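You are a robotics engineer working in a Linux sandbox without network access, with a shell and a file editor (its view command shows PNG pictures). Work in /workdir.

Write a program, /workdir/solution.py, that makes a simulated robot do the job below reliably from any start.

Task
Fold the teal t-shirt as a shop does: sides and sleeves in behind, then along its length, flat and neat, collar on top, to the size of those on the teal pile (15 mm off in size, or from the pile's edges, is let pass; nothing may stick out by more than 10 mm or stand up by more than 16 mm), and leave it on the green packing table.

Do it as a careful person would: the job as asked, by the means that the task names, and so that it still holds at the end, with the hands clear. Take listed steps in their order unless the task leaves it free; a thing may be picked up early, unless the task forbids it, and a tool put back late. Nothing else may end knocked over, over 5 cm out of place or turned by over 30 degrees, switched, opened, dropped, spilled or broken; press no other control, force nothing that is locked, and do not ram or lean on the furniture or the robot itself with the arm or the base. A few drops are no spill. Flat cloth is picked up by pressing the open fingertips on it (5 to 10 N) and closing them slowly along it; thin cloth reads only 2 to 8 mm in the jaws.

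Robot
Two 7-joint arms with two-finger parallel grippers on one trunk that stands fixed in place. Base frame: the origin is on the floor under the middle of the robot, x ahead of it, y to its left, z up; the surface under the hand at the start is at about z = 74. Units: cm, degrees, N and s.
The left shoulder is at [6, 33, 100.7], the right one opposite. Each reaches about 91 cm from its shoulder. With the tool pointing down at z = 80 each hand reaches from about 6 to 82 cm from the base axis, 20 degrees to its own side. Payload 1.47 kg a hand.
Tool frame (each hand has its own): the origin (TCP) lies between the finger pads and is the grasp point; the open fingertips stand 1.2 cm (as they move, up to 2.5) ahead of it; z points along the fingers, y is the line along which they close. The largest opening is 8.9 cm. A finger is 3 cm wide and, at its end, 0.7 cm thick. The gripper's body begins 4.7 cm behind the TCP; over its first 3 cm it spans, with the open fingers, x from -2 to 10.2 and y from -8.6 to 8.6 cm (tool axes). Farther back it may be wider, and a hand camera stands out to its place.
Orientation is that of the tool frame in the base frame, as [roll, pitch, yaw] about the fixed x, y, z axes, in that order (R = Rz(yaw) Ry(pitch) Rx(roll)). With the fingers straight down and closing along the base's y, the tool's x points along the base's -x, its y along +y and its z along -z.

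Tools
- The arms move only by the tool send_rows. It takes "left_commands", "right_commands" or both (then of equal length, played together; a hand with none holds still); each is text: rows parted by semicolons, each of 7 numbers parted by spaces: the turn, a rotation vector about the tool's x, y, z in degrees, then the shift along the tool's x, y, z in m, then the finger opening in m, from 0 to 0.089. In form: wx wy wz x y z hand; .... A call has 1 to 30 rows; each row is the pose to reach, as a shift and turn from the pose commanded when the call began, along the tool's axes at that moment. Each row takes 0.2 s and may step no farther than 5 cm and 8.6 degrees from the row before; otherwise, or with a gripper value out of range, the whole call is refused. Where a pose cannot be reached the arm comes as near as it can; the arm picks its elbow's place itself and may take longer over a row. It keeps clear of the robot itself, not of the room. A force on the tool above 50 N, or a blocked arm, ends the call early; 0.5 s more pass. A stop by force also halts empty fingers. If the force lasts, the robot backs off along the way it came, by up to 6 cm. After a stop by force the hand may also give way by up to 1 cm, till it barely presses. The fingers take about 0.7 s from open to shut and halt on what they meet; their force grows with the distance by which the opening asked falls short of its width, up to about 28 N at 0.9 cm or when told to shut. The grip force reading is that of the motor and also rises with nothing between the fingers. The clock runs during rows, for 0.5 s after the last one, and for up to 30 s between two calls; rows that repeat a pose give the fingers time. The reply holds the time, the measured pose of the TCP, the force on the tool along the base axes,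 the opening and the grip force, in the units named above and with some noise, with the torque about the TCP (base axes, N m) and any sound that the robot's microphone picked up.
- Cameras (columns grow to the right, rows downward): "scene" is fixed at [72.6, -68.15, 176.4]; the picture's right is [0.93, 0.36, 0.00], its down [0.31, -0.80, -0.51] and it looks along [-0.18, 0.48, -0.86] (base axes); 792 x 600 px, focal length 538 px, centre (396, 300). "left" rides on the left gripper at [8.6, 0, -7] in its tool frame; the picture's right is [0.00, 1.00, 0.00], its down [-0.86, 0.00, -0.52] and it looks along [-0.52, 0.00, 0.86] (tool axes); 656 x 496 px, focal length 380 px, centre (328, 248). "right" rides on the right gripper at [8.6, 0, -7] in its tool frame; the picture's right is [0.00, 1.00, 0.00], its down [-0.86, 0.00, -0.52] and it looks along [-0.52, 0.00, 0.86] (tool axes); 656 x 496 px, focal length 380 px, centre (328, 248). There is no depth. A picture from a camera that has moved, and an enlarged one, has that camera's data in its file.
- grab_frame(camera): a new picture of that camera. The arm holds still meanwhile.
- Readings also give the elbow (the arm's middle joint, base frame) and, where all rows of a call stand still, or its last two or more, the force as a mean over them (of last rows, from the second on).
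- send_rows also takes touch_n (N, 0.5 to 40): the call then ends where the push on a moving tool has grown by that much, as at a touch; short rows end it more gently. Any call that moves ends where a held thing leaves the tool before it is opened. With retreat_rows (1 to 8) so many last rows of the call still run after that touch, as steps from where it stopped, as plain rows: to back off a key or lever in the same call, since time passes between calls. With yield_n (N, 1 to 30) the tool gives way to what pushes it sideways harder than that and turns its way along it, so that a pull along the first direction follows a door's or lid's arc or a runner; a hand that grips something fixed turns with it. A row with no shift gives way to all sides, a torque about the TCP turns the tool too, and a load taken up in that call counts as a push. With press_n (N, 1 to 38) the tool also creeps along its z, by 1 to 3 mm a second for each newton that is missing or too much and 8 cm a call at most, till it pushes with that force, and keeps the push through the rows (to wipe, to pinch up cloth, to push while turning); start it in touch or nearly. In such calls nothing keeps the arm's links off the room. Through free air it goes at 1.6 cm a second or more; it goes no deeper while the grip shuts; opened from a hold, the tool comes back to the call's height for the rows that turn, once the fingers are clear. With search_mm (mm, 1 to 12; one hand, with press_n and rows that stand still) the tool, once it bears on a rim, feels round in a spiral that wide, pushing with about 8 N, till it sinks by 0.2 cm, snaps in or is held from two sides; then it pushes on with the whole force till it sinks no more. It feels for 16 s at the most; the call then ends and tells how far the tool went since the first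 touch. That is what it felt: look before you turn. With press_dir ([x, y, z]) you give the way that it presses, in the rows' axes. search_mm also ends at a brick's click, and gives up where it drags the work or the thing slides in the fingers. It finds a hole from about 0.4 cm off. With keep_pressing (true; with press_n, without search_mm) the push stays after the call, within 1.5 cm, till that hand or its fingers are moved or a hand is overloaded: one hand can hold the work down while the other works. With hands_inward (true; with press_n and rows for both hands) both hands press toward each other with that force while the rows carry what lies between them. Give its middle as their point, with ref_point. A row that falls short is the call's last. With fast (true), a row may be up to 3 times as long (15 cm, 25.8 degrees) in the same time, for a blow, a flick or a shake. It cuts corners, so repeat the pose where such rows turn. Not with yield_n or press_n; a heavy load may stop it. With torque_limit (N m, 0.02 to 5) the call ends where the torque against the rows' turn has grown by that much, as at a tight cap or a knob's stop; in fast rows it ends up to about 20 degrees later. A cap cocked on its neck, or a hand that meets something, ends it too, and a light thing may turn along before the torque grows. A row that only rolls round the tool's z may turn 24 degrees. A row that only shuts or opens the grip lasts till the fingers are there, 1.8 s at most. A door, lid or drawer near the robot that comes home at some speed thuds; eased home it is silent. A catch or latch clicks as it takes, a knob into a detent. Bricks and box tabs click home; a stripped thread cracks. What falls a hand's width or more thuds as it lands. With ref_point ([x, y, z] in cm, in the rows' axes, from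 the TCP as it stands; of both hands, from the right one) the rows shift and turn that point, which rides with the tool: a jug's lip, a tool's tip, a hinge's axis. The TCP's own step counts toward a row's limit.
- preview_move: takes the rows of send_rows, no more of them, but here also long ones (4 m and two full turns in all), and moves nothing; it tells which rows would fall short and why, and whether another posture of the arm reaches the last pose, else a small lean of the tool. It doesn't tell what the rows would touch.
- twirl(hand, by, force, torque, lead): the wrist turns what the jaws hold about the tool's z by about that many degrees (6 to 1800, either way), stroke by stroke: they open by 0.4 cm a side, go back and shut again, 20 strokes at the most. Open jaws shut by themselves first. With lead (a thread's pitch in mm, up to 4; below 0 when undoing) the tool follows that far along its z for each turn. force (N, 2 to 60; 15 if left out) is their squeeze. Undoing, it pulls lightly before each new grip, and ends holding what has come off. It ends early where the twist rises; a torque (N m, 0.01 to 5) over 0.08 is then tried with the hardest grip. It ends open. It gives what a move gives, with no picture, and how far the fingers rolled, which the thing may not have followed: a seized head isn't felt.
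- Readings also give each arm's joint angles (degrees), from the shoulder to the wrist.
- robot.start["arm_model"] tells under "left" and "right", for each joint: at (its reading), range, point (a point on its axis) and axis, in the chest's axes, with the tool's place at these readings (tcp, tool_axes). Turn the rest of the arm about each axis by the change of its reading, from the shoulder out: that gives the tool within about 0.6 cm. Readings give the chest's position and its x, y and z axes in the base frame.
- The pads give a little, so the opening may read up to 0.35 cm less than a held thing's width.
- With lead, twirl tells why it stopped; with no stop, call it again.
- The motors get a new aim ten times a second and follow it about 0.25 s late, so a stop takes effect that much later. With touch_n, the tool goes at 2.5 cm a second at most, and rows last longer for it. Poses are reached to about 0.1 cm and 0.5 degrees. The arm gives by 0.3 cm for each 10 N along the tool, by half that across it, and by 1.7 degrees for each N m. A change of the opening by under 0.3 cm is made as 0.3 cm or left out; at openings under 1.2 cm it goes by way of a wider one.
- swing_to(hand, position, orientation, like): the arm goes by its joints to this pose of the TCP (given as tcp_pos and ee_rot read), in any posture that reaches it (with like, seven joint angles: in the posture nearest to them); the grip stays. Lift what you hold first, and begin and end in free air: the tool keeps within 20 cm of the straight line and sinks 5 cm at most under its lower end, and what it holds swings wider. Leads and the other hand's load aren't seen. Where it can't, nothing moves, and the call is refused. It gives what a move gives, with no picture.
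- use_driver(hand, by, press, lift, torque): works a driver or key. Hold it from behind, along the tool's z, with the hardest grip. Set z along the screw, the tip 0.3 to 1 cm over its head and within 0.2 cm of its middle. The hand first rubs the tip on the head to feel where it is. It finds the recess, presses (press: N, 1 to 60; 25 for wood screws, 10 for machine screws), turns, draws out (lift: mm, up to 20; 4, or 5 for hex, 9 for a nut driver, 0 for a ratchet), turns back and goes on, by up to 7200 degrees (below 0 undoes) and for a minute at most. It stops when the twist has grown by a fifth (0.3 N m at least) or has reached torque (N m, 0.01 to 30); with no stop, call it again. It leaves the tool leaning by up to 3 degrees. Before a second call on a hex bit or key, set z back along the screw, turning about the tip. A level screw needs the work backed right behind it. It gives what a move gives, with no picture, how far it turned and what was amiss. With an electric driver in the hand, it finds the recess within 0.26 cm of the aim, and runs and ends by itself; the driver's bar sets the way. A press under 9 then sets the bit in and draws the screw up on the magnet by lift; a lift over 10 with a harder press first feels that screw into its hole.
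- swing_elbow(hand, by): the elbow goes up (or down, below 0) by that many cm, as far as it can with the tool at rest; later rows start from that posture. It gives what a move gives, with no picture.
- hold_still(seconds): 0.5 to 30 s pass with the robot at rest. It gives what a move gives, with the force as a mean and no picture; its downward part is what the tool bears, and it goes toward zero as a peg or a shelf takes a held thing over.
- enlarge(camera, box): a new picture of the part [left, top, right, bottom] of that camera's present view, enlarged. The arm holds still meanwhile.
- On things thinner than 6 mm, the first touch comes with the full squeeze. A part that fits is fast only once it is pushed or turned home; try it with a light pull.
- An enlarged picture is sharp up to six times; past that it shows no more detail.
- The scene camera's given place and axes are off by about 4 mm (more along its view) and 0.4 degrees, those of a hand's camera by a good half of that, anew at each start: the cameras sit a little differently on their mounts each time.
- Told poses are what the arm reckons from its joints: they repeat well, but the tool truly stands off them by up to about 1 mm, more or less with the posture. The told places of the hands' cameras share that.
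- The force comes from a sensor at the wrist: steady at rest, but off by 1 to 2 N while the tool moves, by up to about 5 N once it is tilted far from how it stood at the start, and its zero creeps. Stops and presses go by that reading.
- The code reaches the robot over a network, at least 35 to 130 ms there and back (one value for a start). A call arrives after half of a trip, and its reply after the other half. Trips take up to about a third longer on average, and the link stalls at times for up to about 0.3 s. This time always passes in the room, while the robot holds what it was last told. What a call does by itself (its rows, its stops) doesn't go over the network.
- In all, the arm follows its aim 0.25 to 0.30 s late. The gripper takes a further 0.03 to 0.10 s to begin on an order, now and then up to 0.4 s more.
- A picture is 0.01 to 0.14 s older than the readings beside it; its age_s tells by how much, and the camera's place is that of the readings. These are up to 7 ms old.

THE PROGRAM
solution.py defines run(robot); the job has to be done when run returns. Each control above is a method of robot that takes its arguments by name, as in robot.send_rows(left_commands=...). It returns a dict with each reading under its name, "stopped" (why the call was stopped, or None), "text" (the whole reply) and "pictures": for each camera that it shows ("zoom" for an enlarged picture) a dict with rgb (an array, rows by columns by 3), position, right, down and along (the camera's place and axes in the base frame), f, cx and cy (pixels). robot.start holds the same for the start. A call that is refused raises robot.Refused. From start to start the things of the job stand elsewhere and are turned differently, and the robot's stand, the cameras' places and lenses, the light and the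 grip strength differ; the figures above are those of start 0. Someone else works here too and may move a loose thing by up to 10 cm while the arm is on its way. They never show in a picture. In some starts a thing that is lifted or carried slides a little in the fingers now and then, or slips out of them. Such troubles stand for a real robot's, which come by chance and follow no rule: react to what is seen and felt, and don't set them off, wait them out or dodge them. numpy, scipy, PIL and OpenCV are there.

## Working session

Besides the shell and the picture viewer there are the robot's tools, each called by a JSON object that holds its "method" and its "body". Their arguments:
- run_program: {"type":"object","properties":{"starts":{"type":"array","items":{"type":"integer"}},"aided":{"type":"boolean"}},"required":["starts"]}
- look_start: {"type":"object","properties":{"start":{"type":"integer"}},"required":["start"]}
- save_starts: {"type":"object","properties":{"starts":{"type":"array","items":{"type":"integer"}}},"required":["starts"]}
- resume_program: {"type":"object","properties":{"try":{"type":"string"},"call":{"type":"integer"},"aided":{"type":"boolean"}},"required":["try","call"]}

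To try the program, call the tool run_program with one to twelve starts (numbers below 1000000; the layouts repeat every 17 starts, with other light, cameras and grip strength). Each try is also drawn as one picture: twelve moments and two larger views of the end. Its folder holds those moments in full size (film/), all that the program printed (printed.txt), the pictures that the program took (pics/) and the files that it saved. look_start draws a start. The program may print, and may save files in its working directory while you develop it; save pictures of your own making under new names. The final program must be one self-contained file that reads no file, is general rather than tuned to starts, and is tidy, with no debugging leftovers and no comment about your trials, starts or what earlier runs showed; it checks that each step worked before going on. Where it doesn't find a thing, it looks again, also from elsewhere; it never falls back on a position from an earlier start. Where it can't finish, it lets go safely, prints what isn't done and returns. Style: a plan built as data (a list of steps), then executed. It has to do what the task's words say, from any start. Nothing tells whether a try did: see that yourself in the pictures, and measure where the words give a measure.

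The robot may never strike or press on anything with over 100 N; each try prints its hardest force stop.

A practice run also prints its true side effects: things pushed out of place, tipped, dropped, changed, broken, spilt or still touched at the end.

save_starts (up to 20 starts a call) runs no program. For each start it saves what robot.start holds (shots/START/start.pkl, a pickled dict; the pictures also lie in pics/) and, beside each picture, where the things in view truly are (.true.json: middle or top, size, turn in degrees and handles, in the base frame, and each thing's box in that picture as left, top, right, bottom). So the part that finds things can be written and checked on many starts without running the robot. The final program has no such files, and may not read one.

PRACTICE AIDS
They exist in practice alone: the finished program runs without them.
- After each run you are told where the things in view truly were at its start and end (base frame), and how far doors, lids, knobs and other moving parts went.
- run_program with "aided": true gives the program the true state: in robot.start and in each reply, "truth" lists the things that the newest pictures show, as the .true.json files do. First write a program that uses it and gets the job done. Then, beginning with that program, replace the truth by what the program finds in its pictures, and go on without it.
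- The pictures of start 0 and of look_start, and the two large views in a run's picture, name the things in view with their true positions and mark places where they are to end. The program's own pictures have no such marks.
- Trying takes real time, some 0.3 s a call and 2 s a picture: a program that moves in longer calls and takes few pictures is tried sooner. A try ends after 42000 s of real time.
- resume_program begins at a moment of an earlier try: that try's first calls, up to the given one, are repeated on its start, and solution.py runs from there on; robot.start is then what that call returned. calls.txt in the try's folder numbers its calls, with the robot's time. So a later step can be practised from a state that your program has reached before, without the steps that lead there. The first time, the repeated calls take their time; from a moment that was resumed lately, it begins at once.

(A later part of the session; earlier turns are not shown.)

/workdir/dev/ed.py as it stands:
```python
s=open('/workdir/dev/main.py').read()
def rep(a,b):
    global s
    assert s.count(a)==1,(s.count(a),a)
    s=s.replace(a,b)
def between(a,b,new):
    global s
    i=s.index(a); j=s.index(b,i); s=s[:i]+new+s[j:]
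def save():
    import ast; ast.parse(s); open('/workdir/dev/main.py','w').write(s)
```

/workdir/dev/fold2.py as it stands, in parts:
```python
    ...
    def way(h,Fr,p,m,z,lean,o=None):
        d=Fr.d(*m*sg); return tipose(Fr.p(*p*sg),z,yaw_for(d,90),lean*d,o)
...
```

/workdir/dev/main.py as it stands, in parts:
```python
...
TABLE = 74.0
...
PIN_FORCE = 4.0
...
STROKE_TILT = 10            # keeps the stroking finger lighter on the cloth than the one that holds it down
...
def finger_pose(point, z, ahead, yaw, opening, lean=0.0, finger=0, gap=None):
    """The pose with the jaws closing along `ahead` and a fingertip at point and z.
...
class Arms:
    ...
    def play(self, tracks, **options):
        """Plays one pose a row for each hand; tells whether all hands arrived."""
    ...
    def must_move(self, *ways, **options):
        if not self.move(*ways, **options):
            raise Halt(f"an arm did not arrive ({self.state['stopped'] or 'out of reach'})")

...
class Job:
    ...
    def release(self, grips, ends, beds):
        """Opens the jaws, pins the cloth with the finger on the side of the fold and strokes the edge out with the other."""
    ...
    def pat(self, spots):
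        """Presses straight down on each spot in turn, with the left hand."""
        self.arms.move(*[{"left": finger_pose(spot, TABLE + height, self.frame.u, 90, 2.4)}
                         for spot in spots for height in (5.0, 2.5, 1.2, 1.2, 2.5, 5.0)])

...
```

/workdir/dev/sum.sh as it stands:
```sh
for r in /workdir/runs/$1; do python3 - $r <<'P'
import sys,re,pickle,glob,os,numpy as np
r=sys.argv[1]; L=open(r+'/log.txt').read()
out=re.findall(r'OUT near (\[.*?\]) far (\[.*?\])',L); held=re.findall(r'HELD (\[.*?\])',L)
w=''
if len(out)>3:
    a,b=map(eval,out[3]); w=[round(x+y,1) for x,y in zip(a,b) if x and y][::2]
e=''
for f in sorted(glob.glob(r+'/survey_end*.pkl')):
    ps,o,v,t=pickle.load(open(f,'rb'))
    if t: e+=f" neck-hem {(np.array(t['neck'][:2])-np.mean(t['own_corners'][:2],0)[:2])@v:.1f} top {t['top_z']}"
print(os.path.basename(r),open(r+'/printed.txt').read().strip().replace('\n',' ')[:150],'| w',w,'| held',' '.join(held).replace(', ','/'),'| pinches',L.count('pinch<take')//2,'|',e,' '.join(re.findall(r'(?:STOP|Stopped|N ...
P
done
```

{"method": "run_program", "body": {"starts": [16,12,6,10,0,4,103,104,109,111,113,115], "aided": true}}

```text
start 16: the program ran to its end; ended at 131 s after 93 calls; force stops 0; side effects: none; picture: runs/033_start16/film.png
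truly, at the start (base frame, cm): green packing table top [52.4, 8.0, 74.0], turned 90.0 degrees; teal t-shirt middle [47.7, 13.5, 74.2], its own corners (two of the hem, then the upper outer ends) [[61.0, -8.2, 74.2], [31.0, -5.7, 74.3], [25.6, 25.5, 74.3], [71.5, 21.7, 74.3]], the middle of its top edge [49.2, 31.4, 74.2], 100% lying open; yellow polishing cloth middle [68.5, 55.1, 76.3], its own corners [[65.3, 56.4, 74.7], [66.2, 48.8, 74.1], [70.3, 59.1, 78.3], [73.0, 69.0, 73.7]], 22% lying open; folded teal t-shirt middle [37.2, -23.3, 77.0], turned -94.0 degrees; folded teal t-shirt middle [37.8, -22.8, 75.0], turned -97.0 degrees; white laundry tub middle [68.4, -26.9, 78.2], turned -98.0 degrees
truly, at the end (base frame, cm): green packing table top [52.4, 8.0, 74.0], turned 90.0 degrees; teal t-shirt middle [41.3, 3.2, 75.0], its own corners (two of the hem, then the upper outer ends) [[44.6, -6.8, 75.5], [36.1, -7.4, 75.4], [45.7, 2.5, 75.5], [37.3, 0.1, 74.7]], the middle of its top edge [41.2, -5.1, 74.6], 30% lying open; folded teal t-shirt middle [37.2, -23.3, 77.0], turned -94.0 degrees; folded teal t-shirt middle [37.8, -22.8, 75.0], turned -97.0 degrees; white laundry tub middle [68.4, -26.9, 78.2], turned -98.0 degrees

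start 12: the program ran to its end; ended at 139 s after 93 calls; force stops 0; side effects: none; picture: runs/033_start12/film.png
truly, at the start (base frame, cm): green packing table top [52.5, 8.0, 74.0], turned 90.0 degrees; teal t-shirt middle [47.7, 13.5, 74.2], its own corners (two of the hem, then the upper outer ends) [[61.7, -7.8, 74.2], [31.6, -6.2, 74.3], [25.3, 24.8, 74.3], [71.3, 22.4, 74.3]], the middle of its top edge [48.7, 31.5, 74.2], 100% lying open; folded teal t-shirt middle [38.5, -24.0, 77.0], turned -80.0 degrees; folded teal t-shirt middle [38.9, -23.1, 75.0], turned -82.0 degrees; yellow polishing cloth middle [68.5, 55.1, 76.3], its own corners [[65.3, 56.3, 74.7], [66.2, 48.7, 74.1], [70.3, 59.1, 78.3], [73.0, 68.9, 73.7]], 22% lying open
truly, at the end (base frame, cm): green packing table top [52.5, 8.0, 74.0], turned 90.0 degrees; teal t-shirt middle [41.4, 3.5, 75.0], its own corners (two of the hem, then the upper outer ends) [[45.0, -6.8, 75.7], [36.7, -7.1, 75.3], [45.7, 2.7, 75.5], [37.1, 1.8, 74.8]], the middle of its top edge [41.1, -4.7, 74.6], 30% lying open; folded teal t-shirt middle [38.5, -24.0, 77.0], turned -80.0 degrees; folded teal t-shirt middle [38.9, -23.1, 75.0], turned -82.0 degrees; white laundry tub middle [67.8, -34.8, 78.2], turned -90.0 degrees

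start 6: the program ran to its end; ended at 142 s after 93 calls; force stops 0; side effects: none; picture: runs/033_start6/film.png
truly, at the start (base frame, cm): green packing table top [52.4, 8.0, 74.0], turned 90.0 degrees; teal t-shirt middle [47.7, 13.5, 74.2], its own corners (two of the hem, then the upper outer ends) [[63.6, -6.3, 74.2], [33.5, -7.6, 74.3], [24.2, 22.6, 74.3], [70.2, 24.6, 74.3]], the middle of its top edge [46.9, 31.5, 74.2], 100% lying open; folded teal t-shirt middle [39.7, -23.3, 77.0], turned -85.0 degrees; folded teal t-shirt middle [40.3, -22.7, 75.0], turned -88.0 degrees
truly, at the end (base frame, cm): green packing table top [52.4, 8.0, 74.0], turned 90.0 degrees; teal t-shirt middle [41.4, 2.9, 75.0], its own corners (two of the hem, then the upper outer ends) [[44.7, -7.1, 75.1], [37.7, -6.9, 75.0], [45.7, 1.4, 75.6], [37.5, 0.4, 74.9]], the middle of its top edge [41.4, -5.9, 74.6], 30% lying open; folded teal t-shirt middle [39.7, -23.3, 77.0], turned -85.0 degrees; folded teal t-shirt middle [40.3, -22.7, 75.0], turned -88.0 degrees; white laundry tub middle [68.3, -29.2, 78.2], turned -91.0 degrees

start 10: the program ran to its end; ended at 145 s after 93 calls; force stops 0; side effects: none; picture: runs/033_start10/film.png
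truly, at the start (base frame, cm): green packing table top [52.5, 8.0, 74.0], turned 90.0 degrees; teal t-shirt middle [47.7, 13.5, 74.2], its own corners (two of the hem, then the upper outer ends) [[64.4, -5.7, 74.2], [34.3, -8.2, 74.3], [23.9, 21.7, 74.3], [69.8, 25.5, 74.3]], the middle of its top edge [46.2, 31.4, 74.2], 100% lying open; folded teal t-shirt middle [37.0, -26.3, 77.0], turned -84.0 degrees; folded teal t-shirt middle [37.6, -25.5, 75.0], turned -86.0 degrees; white laundry tub middle [67.2, -28.2, 78.2], turned -82.0 degrees
truly, at the end (base frame, cm): green packing table top [52.5, 8.0, 74.0], turned 90.0 degrees; teal t-shirt middle [41.5, 3.5, 75.0], its own corners (two of the hem, then the upper outer ends) [[45.3, -6.9, 75.1], [36.6, -7.0, 75.5], [45.4, 3.3, 75.4], [36.9, 1.8, 74.9]], the middle of its top edge [41.7, -5.0, 74.6], 32% lying open; folded teal t-shirt middle [37.0, -26.3, 77.0], turned -84.0 degrees; folded teal t-shirt middle [37.6, -25.5, 75.0], turned -86.0 degrees; white laundry tub middle [67.2, -28.2, 78.2], turned -82.0 degrees

start 0: the program ran to its end; ended at 133 s after 93 calls; force stops 0; side effects: none; picture: runs/033_start0/film.png
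truly, at the start (base frame, cm): green packing table top [52.5, 8.0, 74.0], turned 90.0 degrees; teal t-shirt middle [47.7, 12.5, 74.2], its own corners (two of the hem, then the upper outer ends) [[34.4, 34.2, 74.2], [64.4, 31.7, 74.3], [69.8, 0.5, 74.3], [23.9, 4.4, 74.3]], the middle of its top edge [46.1, -5.4, 74.2], 100% lying open; folded teal t-shirt middle [37.1, -25.9, 77.0], turned -77.0 degrees; folded teal t-shirt middle [37.5, -25.0, 75.0], turned -80.0 degrees; yellow polishing cloth middle [68.5, 55.1, 76.3], its own corners [[65.3, 56.3, 74.7], [66.2, 48.7, 74.1], [70.3, 59.1, 78.3], [73.0, 68.9, 73.7]], 22% lying open
truly, at the end (base frame, cm): green packing table top [52.5, 8.0, 74.0], turned 90.0 degrees; teal t-shirt middle [41.8, 20.6, 75.0], its own corners (two of the hem, then the upper outer ends) [[37.1, 31.6, 75.2], [44.8, 30.4, 75.4], [37.7, 22.9, 74.8], [46.1, 21.7, 75.5]], the middle of its top edge [41.9, 28.9, 74.6], 29% lying open; folded teal t-shirt middle [37.1, -25.9, 77.0], turned -77.0 degrees; folded teal t-shirt middle [37.5, -25.0, 75.0], turned -80.0 degrees; white laundry tub middle [68.3, -32.9, 78.2], turned -95.0 degrees

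start 4: the program ran to its end; ended at 134 s after 93 calls; force stops 0; side effects: none; picture: runs/033_start4/film.png
truly, at the start (base frame, cm): green packing table top [52.4, 8.0, 74.0], turned 90.0 degrees; teal t-shirt middle [47.7, 12.6, 74.2], its own corners (two of the hem, then the upper outer ends) [[33.2, 33.5, 74.2], [63.3, 32.6, 74.3], [70.4, 1.7, 74.3], [24.4, 3.1, 74.3]], the middle of its top edge [47.1, -5.5, 74.2], 100% lying open; folded teal t-shirt middle [35.7, -23.9, 77.0], turned -91.0 degrees; folded teal t-shirt middle [36.2, -23.4, 75.0], turned -94.0 degrees; yellow polishing cloth middle [68.5, 55.1, 76.3], its own corners [[65.3, 56.4, 74.7], [66.2, 48.8, 74.1], [70.3, 59.1, 78.3], [73.0, 69.0, 73.7]], 22% lying open; white laundry tub middle [66.5, -27.5, 78.2], turned -76.0 degrees
truly, at the end (base frame, cm): green packing table top [52.4, 8.0, 74.0], turned 90.0 degrees; teal t-shirt middle [41.2, 22.1, 75.0], its own corners (two of the hem, then the upper outer ends) [[35.8, 31.8, 75.6], [43.1, 32.2, 75.5], [38.4, 23.1, 74.5], [45.2, 23.1, 75.3]], the middle of its top edge [39.8, 30.6, 74.6], 29% lying open; folded teal t-shirt middle [35.7, -23.9, 77.0], turned -91.0 degrees; folded teal t-shirt middle [36.2, -23.4, 75.0], turned -94.0 degrees; white laundry tub middle [66.5, -27.5, 78.2], turned -76.0 degrees

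start 103: the program ran to its end; ended at 133 s after 93 calls; force stops 0; side effects: none; picture: runs/033_start103/film.png
truly, at the start (base frame, cm): green packing table top [52.5, 8.0, 74.0], turned 90.0 degrees; teal t-shirt middle [47.7, 13.5, 74.2], its own corners (two of the hem, then the upper outer ends) [[63.5, -6.4, 74.2], [33.5, -7.6, 74.3], [24.3, 22.7, 74.3], [70.3, 24.5, 74.3]], the middle of its top edge [47.0, 31.5, 74.2], 100% lying open; folded teal t-shirt middle [36.7, -23.6, 77.0], turned -89.0 degrees; yellow polishing cloth middle [68.5, 55.1, 76.3], its own corners [[65.3, 56.3, 74.7], [66.2, 48.7, 74.1], [70.3, 59.1, 78.3], [73.0, 68.9, 73.7]], 22% lying open; folded teal t-shirt middle [37.3, -23.1, 75.0], turned -91.0 degrees
truly, at the end (base frame, cm): green packing table top [52.5, 8.0, 74.0], turned 90.0 degrees; teal t-shirt middle [41.4, 3.2, 75.0], its own corners (two of the hem, then the upper outer ends) [[44.8, -7.7, 75.1], [36.3, -7.3, 75.5], [45.4, 1.8, 75.5], [36.6, 3.3, 75.0]], the middle of its top edge [41.3, -5.4, 74.6], 30% lying open; folded teal t-shirt middle [36.7, -23.6, 77.0], turned -89.0 degrees; folded teal t-shirt middle [37.3, -23.1, 75.0], turned -91.0 degrees; white laundry tub middle [63.9, -28.4, 78.2], turned -85.0 degrees

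start 104: the program ran to its end; ended at 147 s after 104 calls; force stops 0; side effects: none; picture: runs/033_start104/film.png
truly, at the start (base frame, cm): green packing table top [52.4, 8.0, 74.0], turned 90.0 degrees; teal t-shirt middle [47.7, 12.6, 74.2], its own corners (two of the hem, then the upper outer ends) [[31.3, 31.9, 74.2], [61.3, 34.0, 74.3], [71.4, 4.0, 74.3], [25.5, 0.8, 74.3]], the middle of its top edge [49.0, -5.4, 74.2], 100% lying open; folded teal t-shirt middle [35.6, -23.6, 77.0], turned -99.0 degrees; folded teal t-shirt middle [36.0, -23.2, 75.0], turned -102.0 degrees; white laundry tub middle [65.3, -27.5, 78.2], turned -96.0 degrees; yellow polishing cloth middle [68.5, 55.1, 76.3], its own corners [[65.3, 56.4, 74.7], [66.2, 48.8, 74.1], [70.3, 59.1, 78.3], [73.0, 69.0, 73.7]], 22% lying open
truly, at the end (base frame, cm): green packing table top [52.4, 8.0, 74.0], turned 90.0 degrees; teal t-shirt middle [41.6, 20.5, 74.9], its own corners (two of the hem, then the upper outer ends) [[36.8, 31.6, 75.2], [44.3, 30.7, 75.5], [37.4, 22.5, 75.0], [46.0, 21.3, 75.5]], the middle of its top edge [41.5, 28.6, 74.6], 30% lying open; folded teal t-shirt middle [35.6, -23.6, 77.0], turned -99.0 degrees; folded teal t-shirt middle [36.0, -23.2, 75.0], turned -102.0 degrees; white laundry tub middle [65.3, -27.5, 78.2], turned -96.0 degrees

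start 109: the program ran to its end; ended at 140 s after 99 calls; force stops 0; side effects: none; picture: runs/033_start109/film.png
truly, at the start (base frame, cm): green packing table top [52.5, 8.0, 74.0], turned 90.0 degrees; teal t-shirt middle [47.7, 13.5, 74.2], its own corners (two of the hem, then the upper outer ends) [[62.6, -7.1, 74.2], [32.5, -6.9, 74.3], [24.7, 23.8, 74.3], [70.8, 23.4, 74.3]], the middle of its top edge [47.8, 31.5, 74.2], 100% lying open; folded teal t-shirt middle [33.8, -23.4, 77.0], turned -88.0 degrees; folded teal t-shirt middle [34.4, -22.9, 75.0], turned -90.0 degrees; yellow polishing cloth middle [68.5, 55.1, 76.3], its own corners [[65.3, 56.3, 74.7], [66.2, 48.7, 74.1], [70.3, 59.1, 78.3], [73.0, 68.9, 73.7]], 22% lying open
truly, at the end (base frame, cm): green packing table top [52.5, 8.0, 74.0], turned 90.0 degrees; teal t-shirt middle [41.0, 2.4, 75.0], its own corners (two of the hem, then the upper outer ends) [[44.1, -8.0, 75.7], [36.2, -7.9, 75.3], [44.7, 1.8, 75.5], [35.8, 0.5, 75.0]], the middle of its top edge [41.4, -5.9, 74.6], 29% lying open; folded teal t-shirt middle [33.8, -23.4, 77.0], turned -88.0 degrees; folded teal t-shirt middle [34.4, -22.9, 75.0], turned -90.0 degrees; white laundry tub middle [71.0, -24.7, 78.2], turned -90.0 degrees

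start 111: the program ran to its end; ended at 136 s after 95 calls; force stops 0; side effects: none; picture: runs/033_start111/film.png
truly, at the start (base frame, cm): green packing table top [57.5, 8.0, 74.0], turned 90.0 degrees; teal t-shirt middle [52.7, 12.5, 74.2], its own corners (two of the hem, then the upper outer ends) [[39.5, 34.3, 74.2], [69.5, 31.6, 74.3], [74.7, 0.3, 74.3], [28.8, 4.5, 74.3]], the middle of its top edge [51.0, -5.4, 74.2], 100% lying open; folded teal t-shirt middle [44.0, -23.9, 77.0], turned -84.0 degrees; folded teal t-shirt middle [44.6, -23.1, 75.0], turned -87.0 degrees; yellow polishing cloth middle [73.5, 55.1, 76.3], its own corners [[70.3, 56.3, 74.7], [71.2, 48.7, 74.1], [75.3, 59.1, 78.3], [78.0, 68.9, 73.7]], 22% lying open
truly, at the end (base frame, cm): green packing table top [57.5, 8.0, 74.0], turned 90.0 degrees; teal t-shirt middle [41.7, 20.6, 75.0], its own corners (two of the hem, then the upper outer ends) [[37.5, 31.6, 75.2], [45.3, 30.7, 75.4], [41.1, 21.6, 74.4], [46.0, 21.2, 75.3]], the middle of its top edge [42.0, 28.9, 74.6], 30% lying open; folded teal t-shirt middle [44.0, -23.9, 77.0], turned -84.0 degrees; folded teal t-shirt middle [44.6, -23.1, 75.0], turned -87.0 degrees; white laundry tub middle [72.5, -25.7, 78.2], turned -99.0 degrees

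start 113: the program ran to its end; ended at 142 s after 98 calls; force stops 0; side effects: none; picture: runs/033_start113/film.png
truly, at the start (base frame, cm): green packing table top [57.4, 3.0, 74.0], turned 90.0 degrees; teal t-shirt middle [52.7, 8.5, 74.2], its own corners (two of the hem, then the upper outer ends) [[67.3, -12.3, 74.2], [37.2, -11.7, 74.3], [29.9, 19.1, 74.3], [76.0, 18.1, 74.3]], the middle of its top edge [53.1, 26.5, 74.2], 100% lying open; folded teal t-shirt middle [40.4, -28.4, 77.0], turned -87.0 degrees; folded teal t-shirt middle [41.0, -27.8, 75.0], turned -89.0 degrees
truly, at the end (base frame, cm): green packing table top [57.4, 3.0, 74.0], turned 90.0 degrees; teal t-shirt middle [41.4, 3.0, 75.0], its own corners (two of the hem, then the upper outer ends) [[45.0, -7.7, 75.1], [36.8, -7.6, 75.2], [45.7, 2.3, 75.4], [36.8, 1.4, 74.8]], the middle of its top edge [41.7, -5.3, 74.6], 31% lying open; folded teal t-shirt middle [40.4, -28.4, 77.0], turned -87.0 degrees; folded teal t-shirt middle [41.0, -27.8, 75.0], turned -89.0 degrees; white laundry tub middle [73.8, -35.2, 78.2], turned -86.0 degrees

start 115: the program ran to its end; ended at 139 s after 93 calls; force stops 0; side effects: none; picture: runs/033_start115/film.png
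truly, at the start (base frame, cm): green packing table top [52.4, 8.0, 74.0], turned 90.0 degrees; teal t-shirt middle [47.7, 12.6, 74.2], its own corners (two of the hem, then the upper outer ends) [[31.2, 31.9, 74.2], [61.3, 34.1, 74.3], [71.4, 4.1, 74.3], [25.5, 0.8, 74.3]], the middle of its top edge [49.0, -5.4, 74.2], 100% lying open; folded teal t-shirt middle [34.6, -24.7, 77.0], turned -88.0 degrees; folded teal t-shirt middle [35.2, -24.1, 75.0], turned -91.0 degrees
truly, at the end (base frame, cm): green packing table top [52.4, 8.0, 74.0], turned 90.0 degrees; teal t-shirt middle [41.9, 21.2, 75.0], its own corners (two of the hem, then the upper outer ends) [[37.0, 31.9, 75.2], [45.2, 31.3, 75.6], [37.4, 23.3, 74.9], [46.4, 21.7, 75.3]], the middle of its top edge [42.0, 29.6, 74.6], 29% lying open; folded teal t-shirt middle [34.6, -24.7, 77.0], turned -88.0 degrees; folded teal t-shirt middle [35.2, -24.1, 75.0], turned -91.0 degrees; white laundry tub middle [65.2, -31.4, 78.2], turned -83.0 degrees
```

```bash
cd /workdir; bash dev/sum.sh '033_*'; python3 dev/show.py strip '033_*'; python3 dev/show.py end '033_*'
```

```text
033_start0  | w [17.2, 17.3, 17.6, 17.8, 17.6] | held [0.48/0.48] [0.48/0.36] [0.72/0.72] | pinches 3 |  neck-hem 2.1 top 76.9 The shirt measures 17.7 x 19.3 cm; it sticks out by 0.7 cm at most.
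033_start10  | w [17.9, 17.9, 17.6, 17.1, 16.8] | held [0.34/0.49] [0.34/0.23] [0.65/0.53] | pinches 3 |  neck-hem 2.0 top 76.7 The shirt measures 18.6 x 18.8 cm; it sticks out by 0.2 cm at most.
033_start103  | w [17.4, 17.5, 17.3, 17.1, 16.6] | held [0.32/0.38] [0.28/0.49] [0.66/0.66] | pinches 3 |  neck-hem 2.1 top 77.0 The shirt measures 18.1 x 19.1 cm; it sticks out by 0.4 cm at most.
033_start104  | w [17.2, 17.2, 17.5, 17.5, 17.5] | held [0.36/0.4] [0.4/0.4] [0.44/0.76] | pinches 3 |  neck-hem 2.6 top 76.6 Looking again: a part of the shirt stands up. The shirt measures 17.5 x 19.5 cm; it sticks out by 0.7 cm at most.
033_start109  | w [17.0, 17.5, 17.6, 17.3, 17.2] | held [0.39/0.39] [0.39/0.39] [0.73/0.6] | pinches 4 |  neck-hem 2.1 top 76.6 The shirt measures 17.8 x 19.1 cm; it sticks out by 0.3 cm at most.
033_start111  | w [17.1, 17.3, 17.5, 17.3, 16.9] | held [0.4/0.4] [0.44/0.32] [0.64/0.64] | pinches 3 |  neck-hem 2.2 top 76.6 The shirt measures 17.5 x 19.2 cm; it sticks out by 0.4 cm at most.
033_start113  | w [17.0, 17.1, 17.1, 16.9, 16.7] | held [0.31/0.36] [0.31/0.36] [0.36/0.47] | pinches 3 |  neck-hem 2.3 top 76.9 The shirt measures 18.0 x 19.2 cm; it sticks out by 0.3 cm at most.
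033_start115  | w [17.2, 17.3, 17.4, 17.2, 16.8] | held [0.45/0.35] [0.38/0.35] [0.53/0.73] | pinches 3 |  neck-hem 2.0 top 76.6 The shirt measures 17.8 x 19.0 cm; it sticks out by 0.4 cm at most.
033_start12  | w [17.7, 17.6, 17.7, 17.6, 17.7] | held [0.35/0.32] [0.4/0.35] [0.64/0.64] | pinches 3 |  neck-hem 2.3 top 76.9 The shirt measures 18.3 x 18.9 cm; it sticks out by 0.3 cm at most.
033_start16  | w [17.3, 17.5, 17.5, 17.4, 17.6] | held [0.53/0.53] [0.4/0.49] [0.63/0.59] | pinches 3 |  neck-hem 2.0 top 76.7 The shirt measures 17.7 x 19.1 cm; it sticks out by 0.7 cm at most.
033_start4  | w [16.8, 17.2, 17.2, 17.2, 17.3] | held [0.37/0.37] [0.39/0.44] [0.64/0.6] | pinches 3 |  neck-hem 1.4 top 76.7 The shirt measures 17.5 x 18.9 cm; it sticks out by 0.3 cm at most.
033_start6  | w [17.0, 17.4, 17.5, 17.5, 17.4] | held [0.49/0.41] [0.49/0.49] [0.64/0.55] | pinches 3 |  neck-hem 1.1 top 76.7 The shirt measures 17.5 x 18.4 cm; it sticks out by 0.4 cm at most.
```

View /workdir/pics/strip.png

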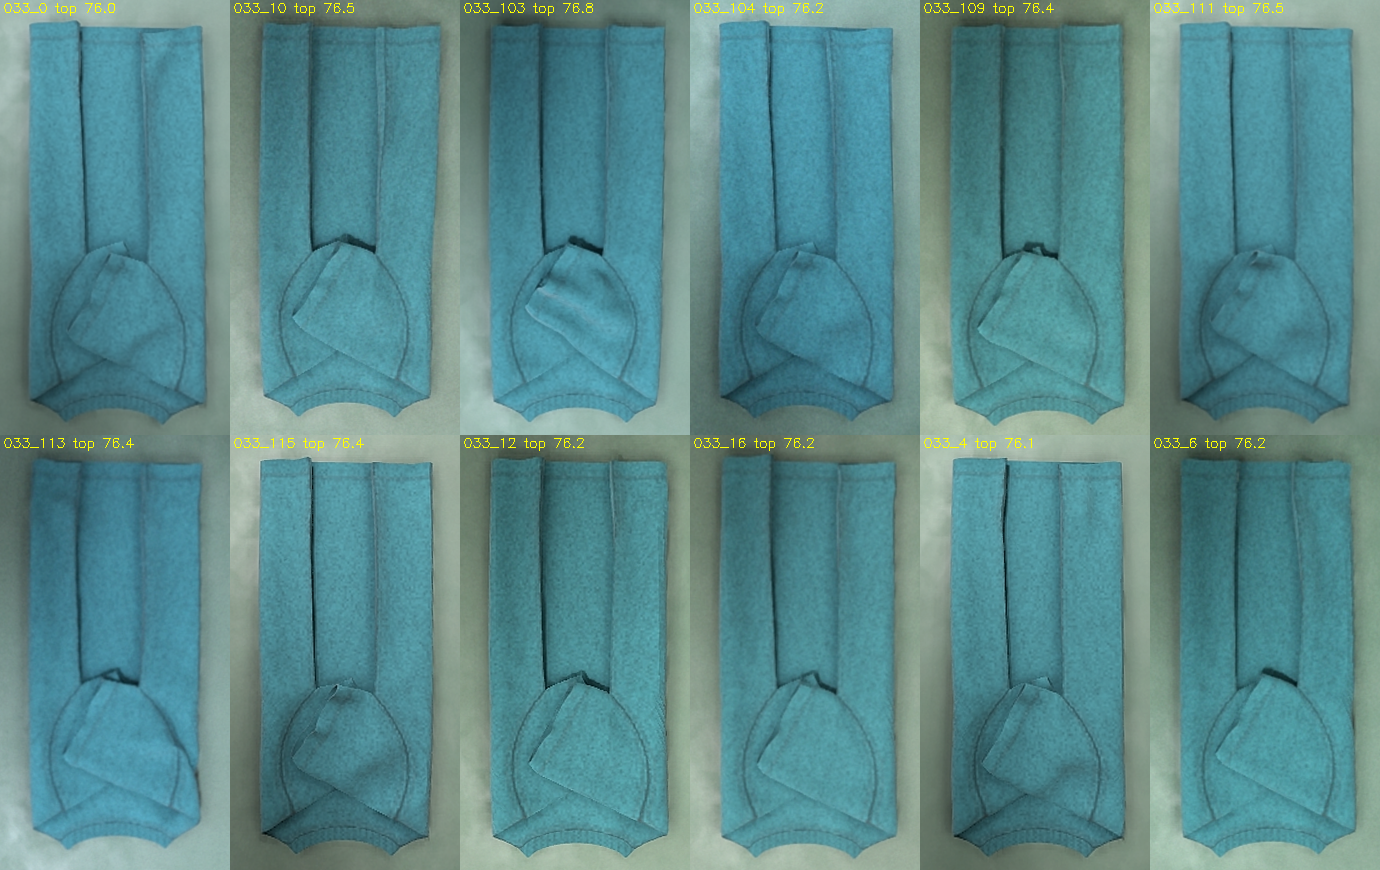

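View /workdir/pics/end.png

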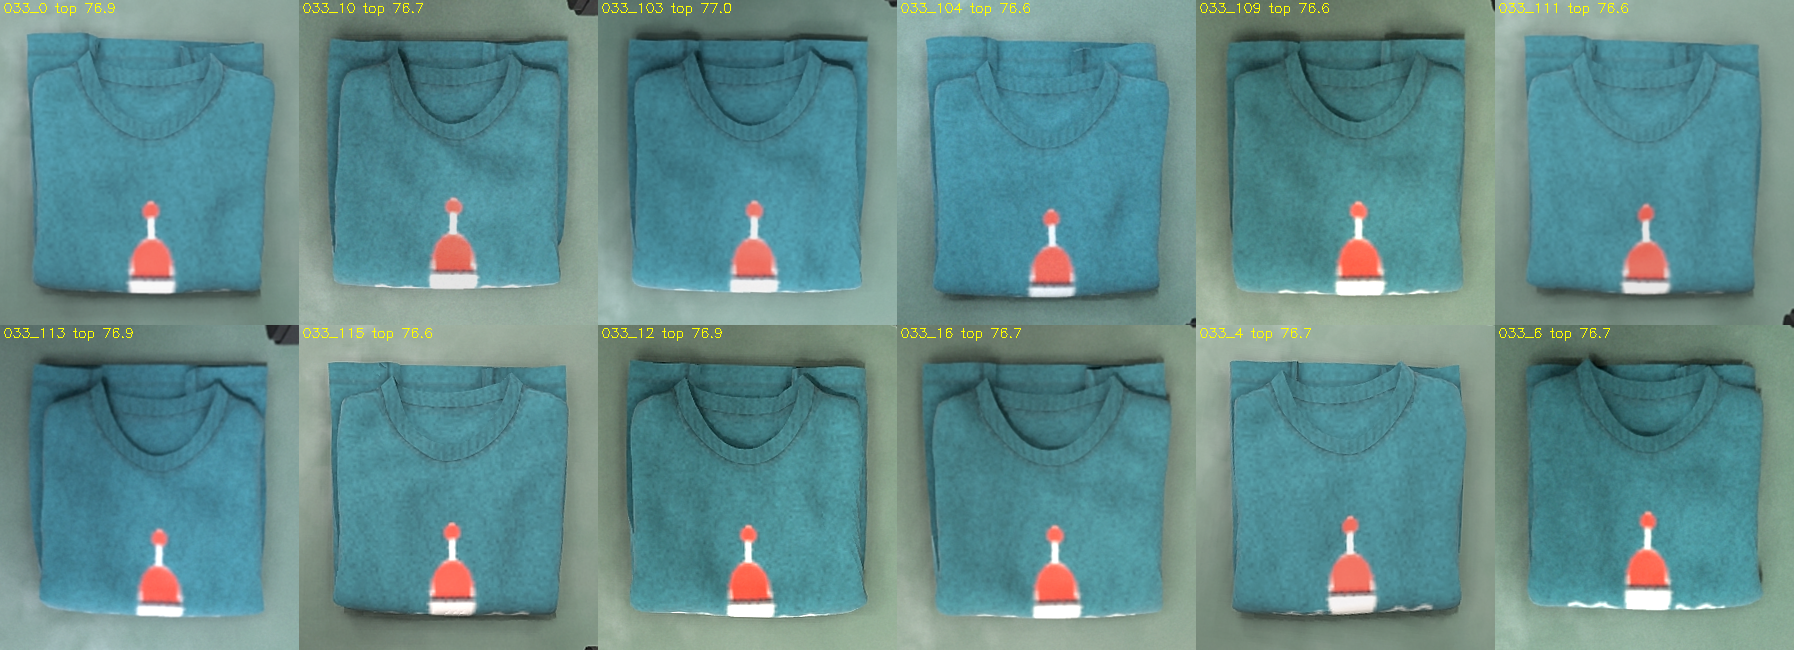

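```bash
cd /workdir; cp dev/main.py dev/main_v5.py; python3 - <<'E'
import sys; sys.path.insert(0,'/workdir/dev')
from ed import rep,between,save
between("    def release(self","    def pat(",'''    def release(self, grips, ends, beds):
        """Opens the jaws, pins the cloth with the finger nearer the fold and strokes the edge out with the other."""
        def pose(hand, back, z, opening, lean):
            point, ahead = ends[hand]
            return finger_pose(point - ahead * back, z, ahead, grips[hand].yaw, opening, lean, finger=-1)

        def pinning(above, share):
            return {hand: pose(hand, g.style.pin, (TABLE + beds[hand]) / 2 + 0.3 + above,
                               1.3 + (g.style.sweep - 1.3) * share, -STROKE_TILT) for hand, g in grips.items()}

        off = [{hand: pose(hand, back, beds[hand] + above, opening, g.style.lean) for hand, g in grips.items()}
               for back, above, opening in ((0.4, 1.1, 2.0), (1.0, 1.3, 3.0), (1.0, 2.5, 3.0), (1.0, 4.5, 3.0))]
        self.arms.must_move(*off, pinning(4.6, 0), pinning(2.0, 0), pinning(0, 0))
        stroke = [pinning(0, share) for share in (0, 0, *np.linspace(0, 1, 12))]
        self.arms.play({hand: [way[hand] for way in stroke] for hand in grips}, press_n=PIN_FORCE)
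        self.arms.must_move(pinning(2.0, 1), pinning(5.0, 1))

''')
rep("PIN_FORCE = 4.0","PIN_FORCE = 5.0")
save()
E
sed -n '1,75p' dev/main.py; awk 'length>120{print FILENAME": "FNR": "length}' dev/main.py; wc -l dev/main.py
```

```text
"""Folds a t-shirt that lies face down on the table to the size of those on the pile.

Lengths are in cm and angles in degrees, in the robot's base frame.
"""
from collections import namedtuple
from contextlib import suppress
from dataclasses import dataclass, replace

import cv2
import numpy as np
from scipy.spatial import cKDTree
from scipy.spatial.transform import Rotation

HANDS = ("left", "right")
TABLE = 74.0
CLOTH = 0.4                 # front and back of the shirt together
WIDE_OPEN = 8.9
PINCH_FORCE = 7.0
PIN_FORCE = 5.0
DRAW_LEAN = 20              # of the hands while they draw the shirt near, to keep the wrists off the arms' limits
STROKE_TILT = 10            # keeps the stroking finger lighter on the cloth than the one that holds it down
CLIMB, DESCENT = 1.0, 0.7   # slopes of a carry at which the hanging cloth neither drags the rest nor goes slack
HELD = 0.1                  # jaws that read less than this are empty
HOVER = TABLE + 10.0        # fingertip height for a close look before a pinch
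SIZE_LEEWAY, EDGE_LEEWAY, HEIGHT_LEEWAY = 1.5, 1.0, 1.6
SPREAD = 0.35               # the sides are folded this much narrower, since they spread when pressed
CREEP = 1.0                 # angle by which the upper half creeps round as it is laid down
ATTEMPTS = 4
WORK_PLACE = (41.5, 12.0)   # both arms reach all round a shirt that has its middle here
PARKED = (40.0, -25.0, 100.0)
ROOMY = {"left": [(50, 20, 102), (55, 32, 108)], "right": [(45, -20, 102), (50, -32, 108)]}

# Joint angles that choose the arms' postures.
SIDE_BY_SIDE = {"left": (20, 0, 0, 110, 0, 70, 110), "right": (20, -10, 0, 115, 0, 75, -70)}
LEFT_ELBOW_OUT = {-5: (-20, 57, 80, 105, -55, 75, 70), 31: (-80, 62, 97, 130, -64, 77, 48)}

Pose = namedtuple("Pose", "position rotation opening")
Step = namedtuple("Step", "name action check")


class Halt(Exception):
    """The job cannot go on."""


class Again(Halt):
    """The step has to begin anew, with a fresh look."""


@dataclass(frozen=True)
class Style:
    """How one part of the shirt is pinched, carried over and laid down."""
    opening: float   # of the jaws as they are set down
    lap: float       # how far the outer finger stands in from the edge
    tilt: float      # of the hand in the pinch, so that both fingers bear on cloth of uneven thickness
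    least: float     # the jaws read at least this on a good catch
    arc: float       # height of the way over
    slack: float     # cloth that the bends take up
    lean: float      # of the hand at the end, away from the fold
    pin: float       # how far behind the place of release one finger holds the cloth down for smoothing
    sweep: float     # how far from it the other finger strokes the pinched edge out


HEM = Style(opening=3.0, lap=0.0, tilt=0, least=0.12, arc=2.3, slack=0.5, lean=10, pin=1.6, sweep=5.5)
CUFF = Style(opening=3.0, lap=0.35, tilt=0, least=0.32, arc=5.0, slack=1.7, lean=0, pin=4.0, sweep=7.5)
SHOULDER = Style(opening=4.1, lap=1.1, tilt=-6, least=0.12, arc=8.0, slack=0.3, lean=0, pin=5.0, sweep=8.8)
SHOULDER_INSET = 0.6        # from the side of the folded strip to the grip
CUFF_SHARE = 0.76           # place of the grip along the cuff, from its lower corner
BACK_TO_BACK = {"left": (1, 0), "right": (-1, 180)}   # each hand's side of the folded strip, and its yaw


@dataclass
class Grip:
    """A place on the shirt's edge for one hand."""
    edge: np.ndarray
    inward: np.ndarray
dev/main.py: 328: 128
dev/main.py: 416: 124
dev/main.py: 470: 125
dev/main.py: 582: 127
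dev/main.py: 650: 121
dev/main.py: 681: 129
dev/main.py: 682: 134
dev/main.py: 697: 123
dev/main.py: 725: 121
dev/main.py: 727: 128
797 dev/main.py
```

```bash
cd /workdir; cp dev/main.py solution.py; ls runs/033_start0/pics | tail -8; cat runs/033_start0/pics/$(ls runs/033_start0/pics | grep -v true | grep json | tail -1) | head -c 700; echo; ls runs/033_start0
```

```text
108_left.json
108_left.png
110_left.json
110_left.png
112_left.json
112_left.png
114_left.json
114_left.png
{"position": [41.81, 23.6, 126.85], "right": [1.0, -0.0008, 0.0062], "down": [-0.0018, -0.9868, 0.1617], "along": [0.006, -0.1617, -0.9868], "f": 380.0, "cx": 328.0, "cy": 248.0, "age_s": 0.031}
calls.txt
film
film.png
log.txt
pics
printed.txt
solution.py
survey_end.pkl
survey_strip.pkl
```

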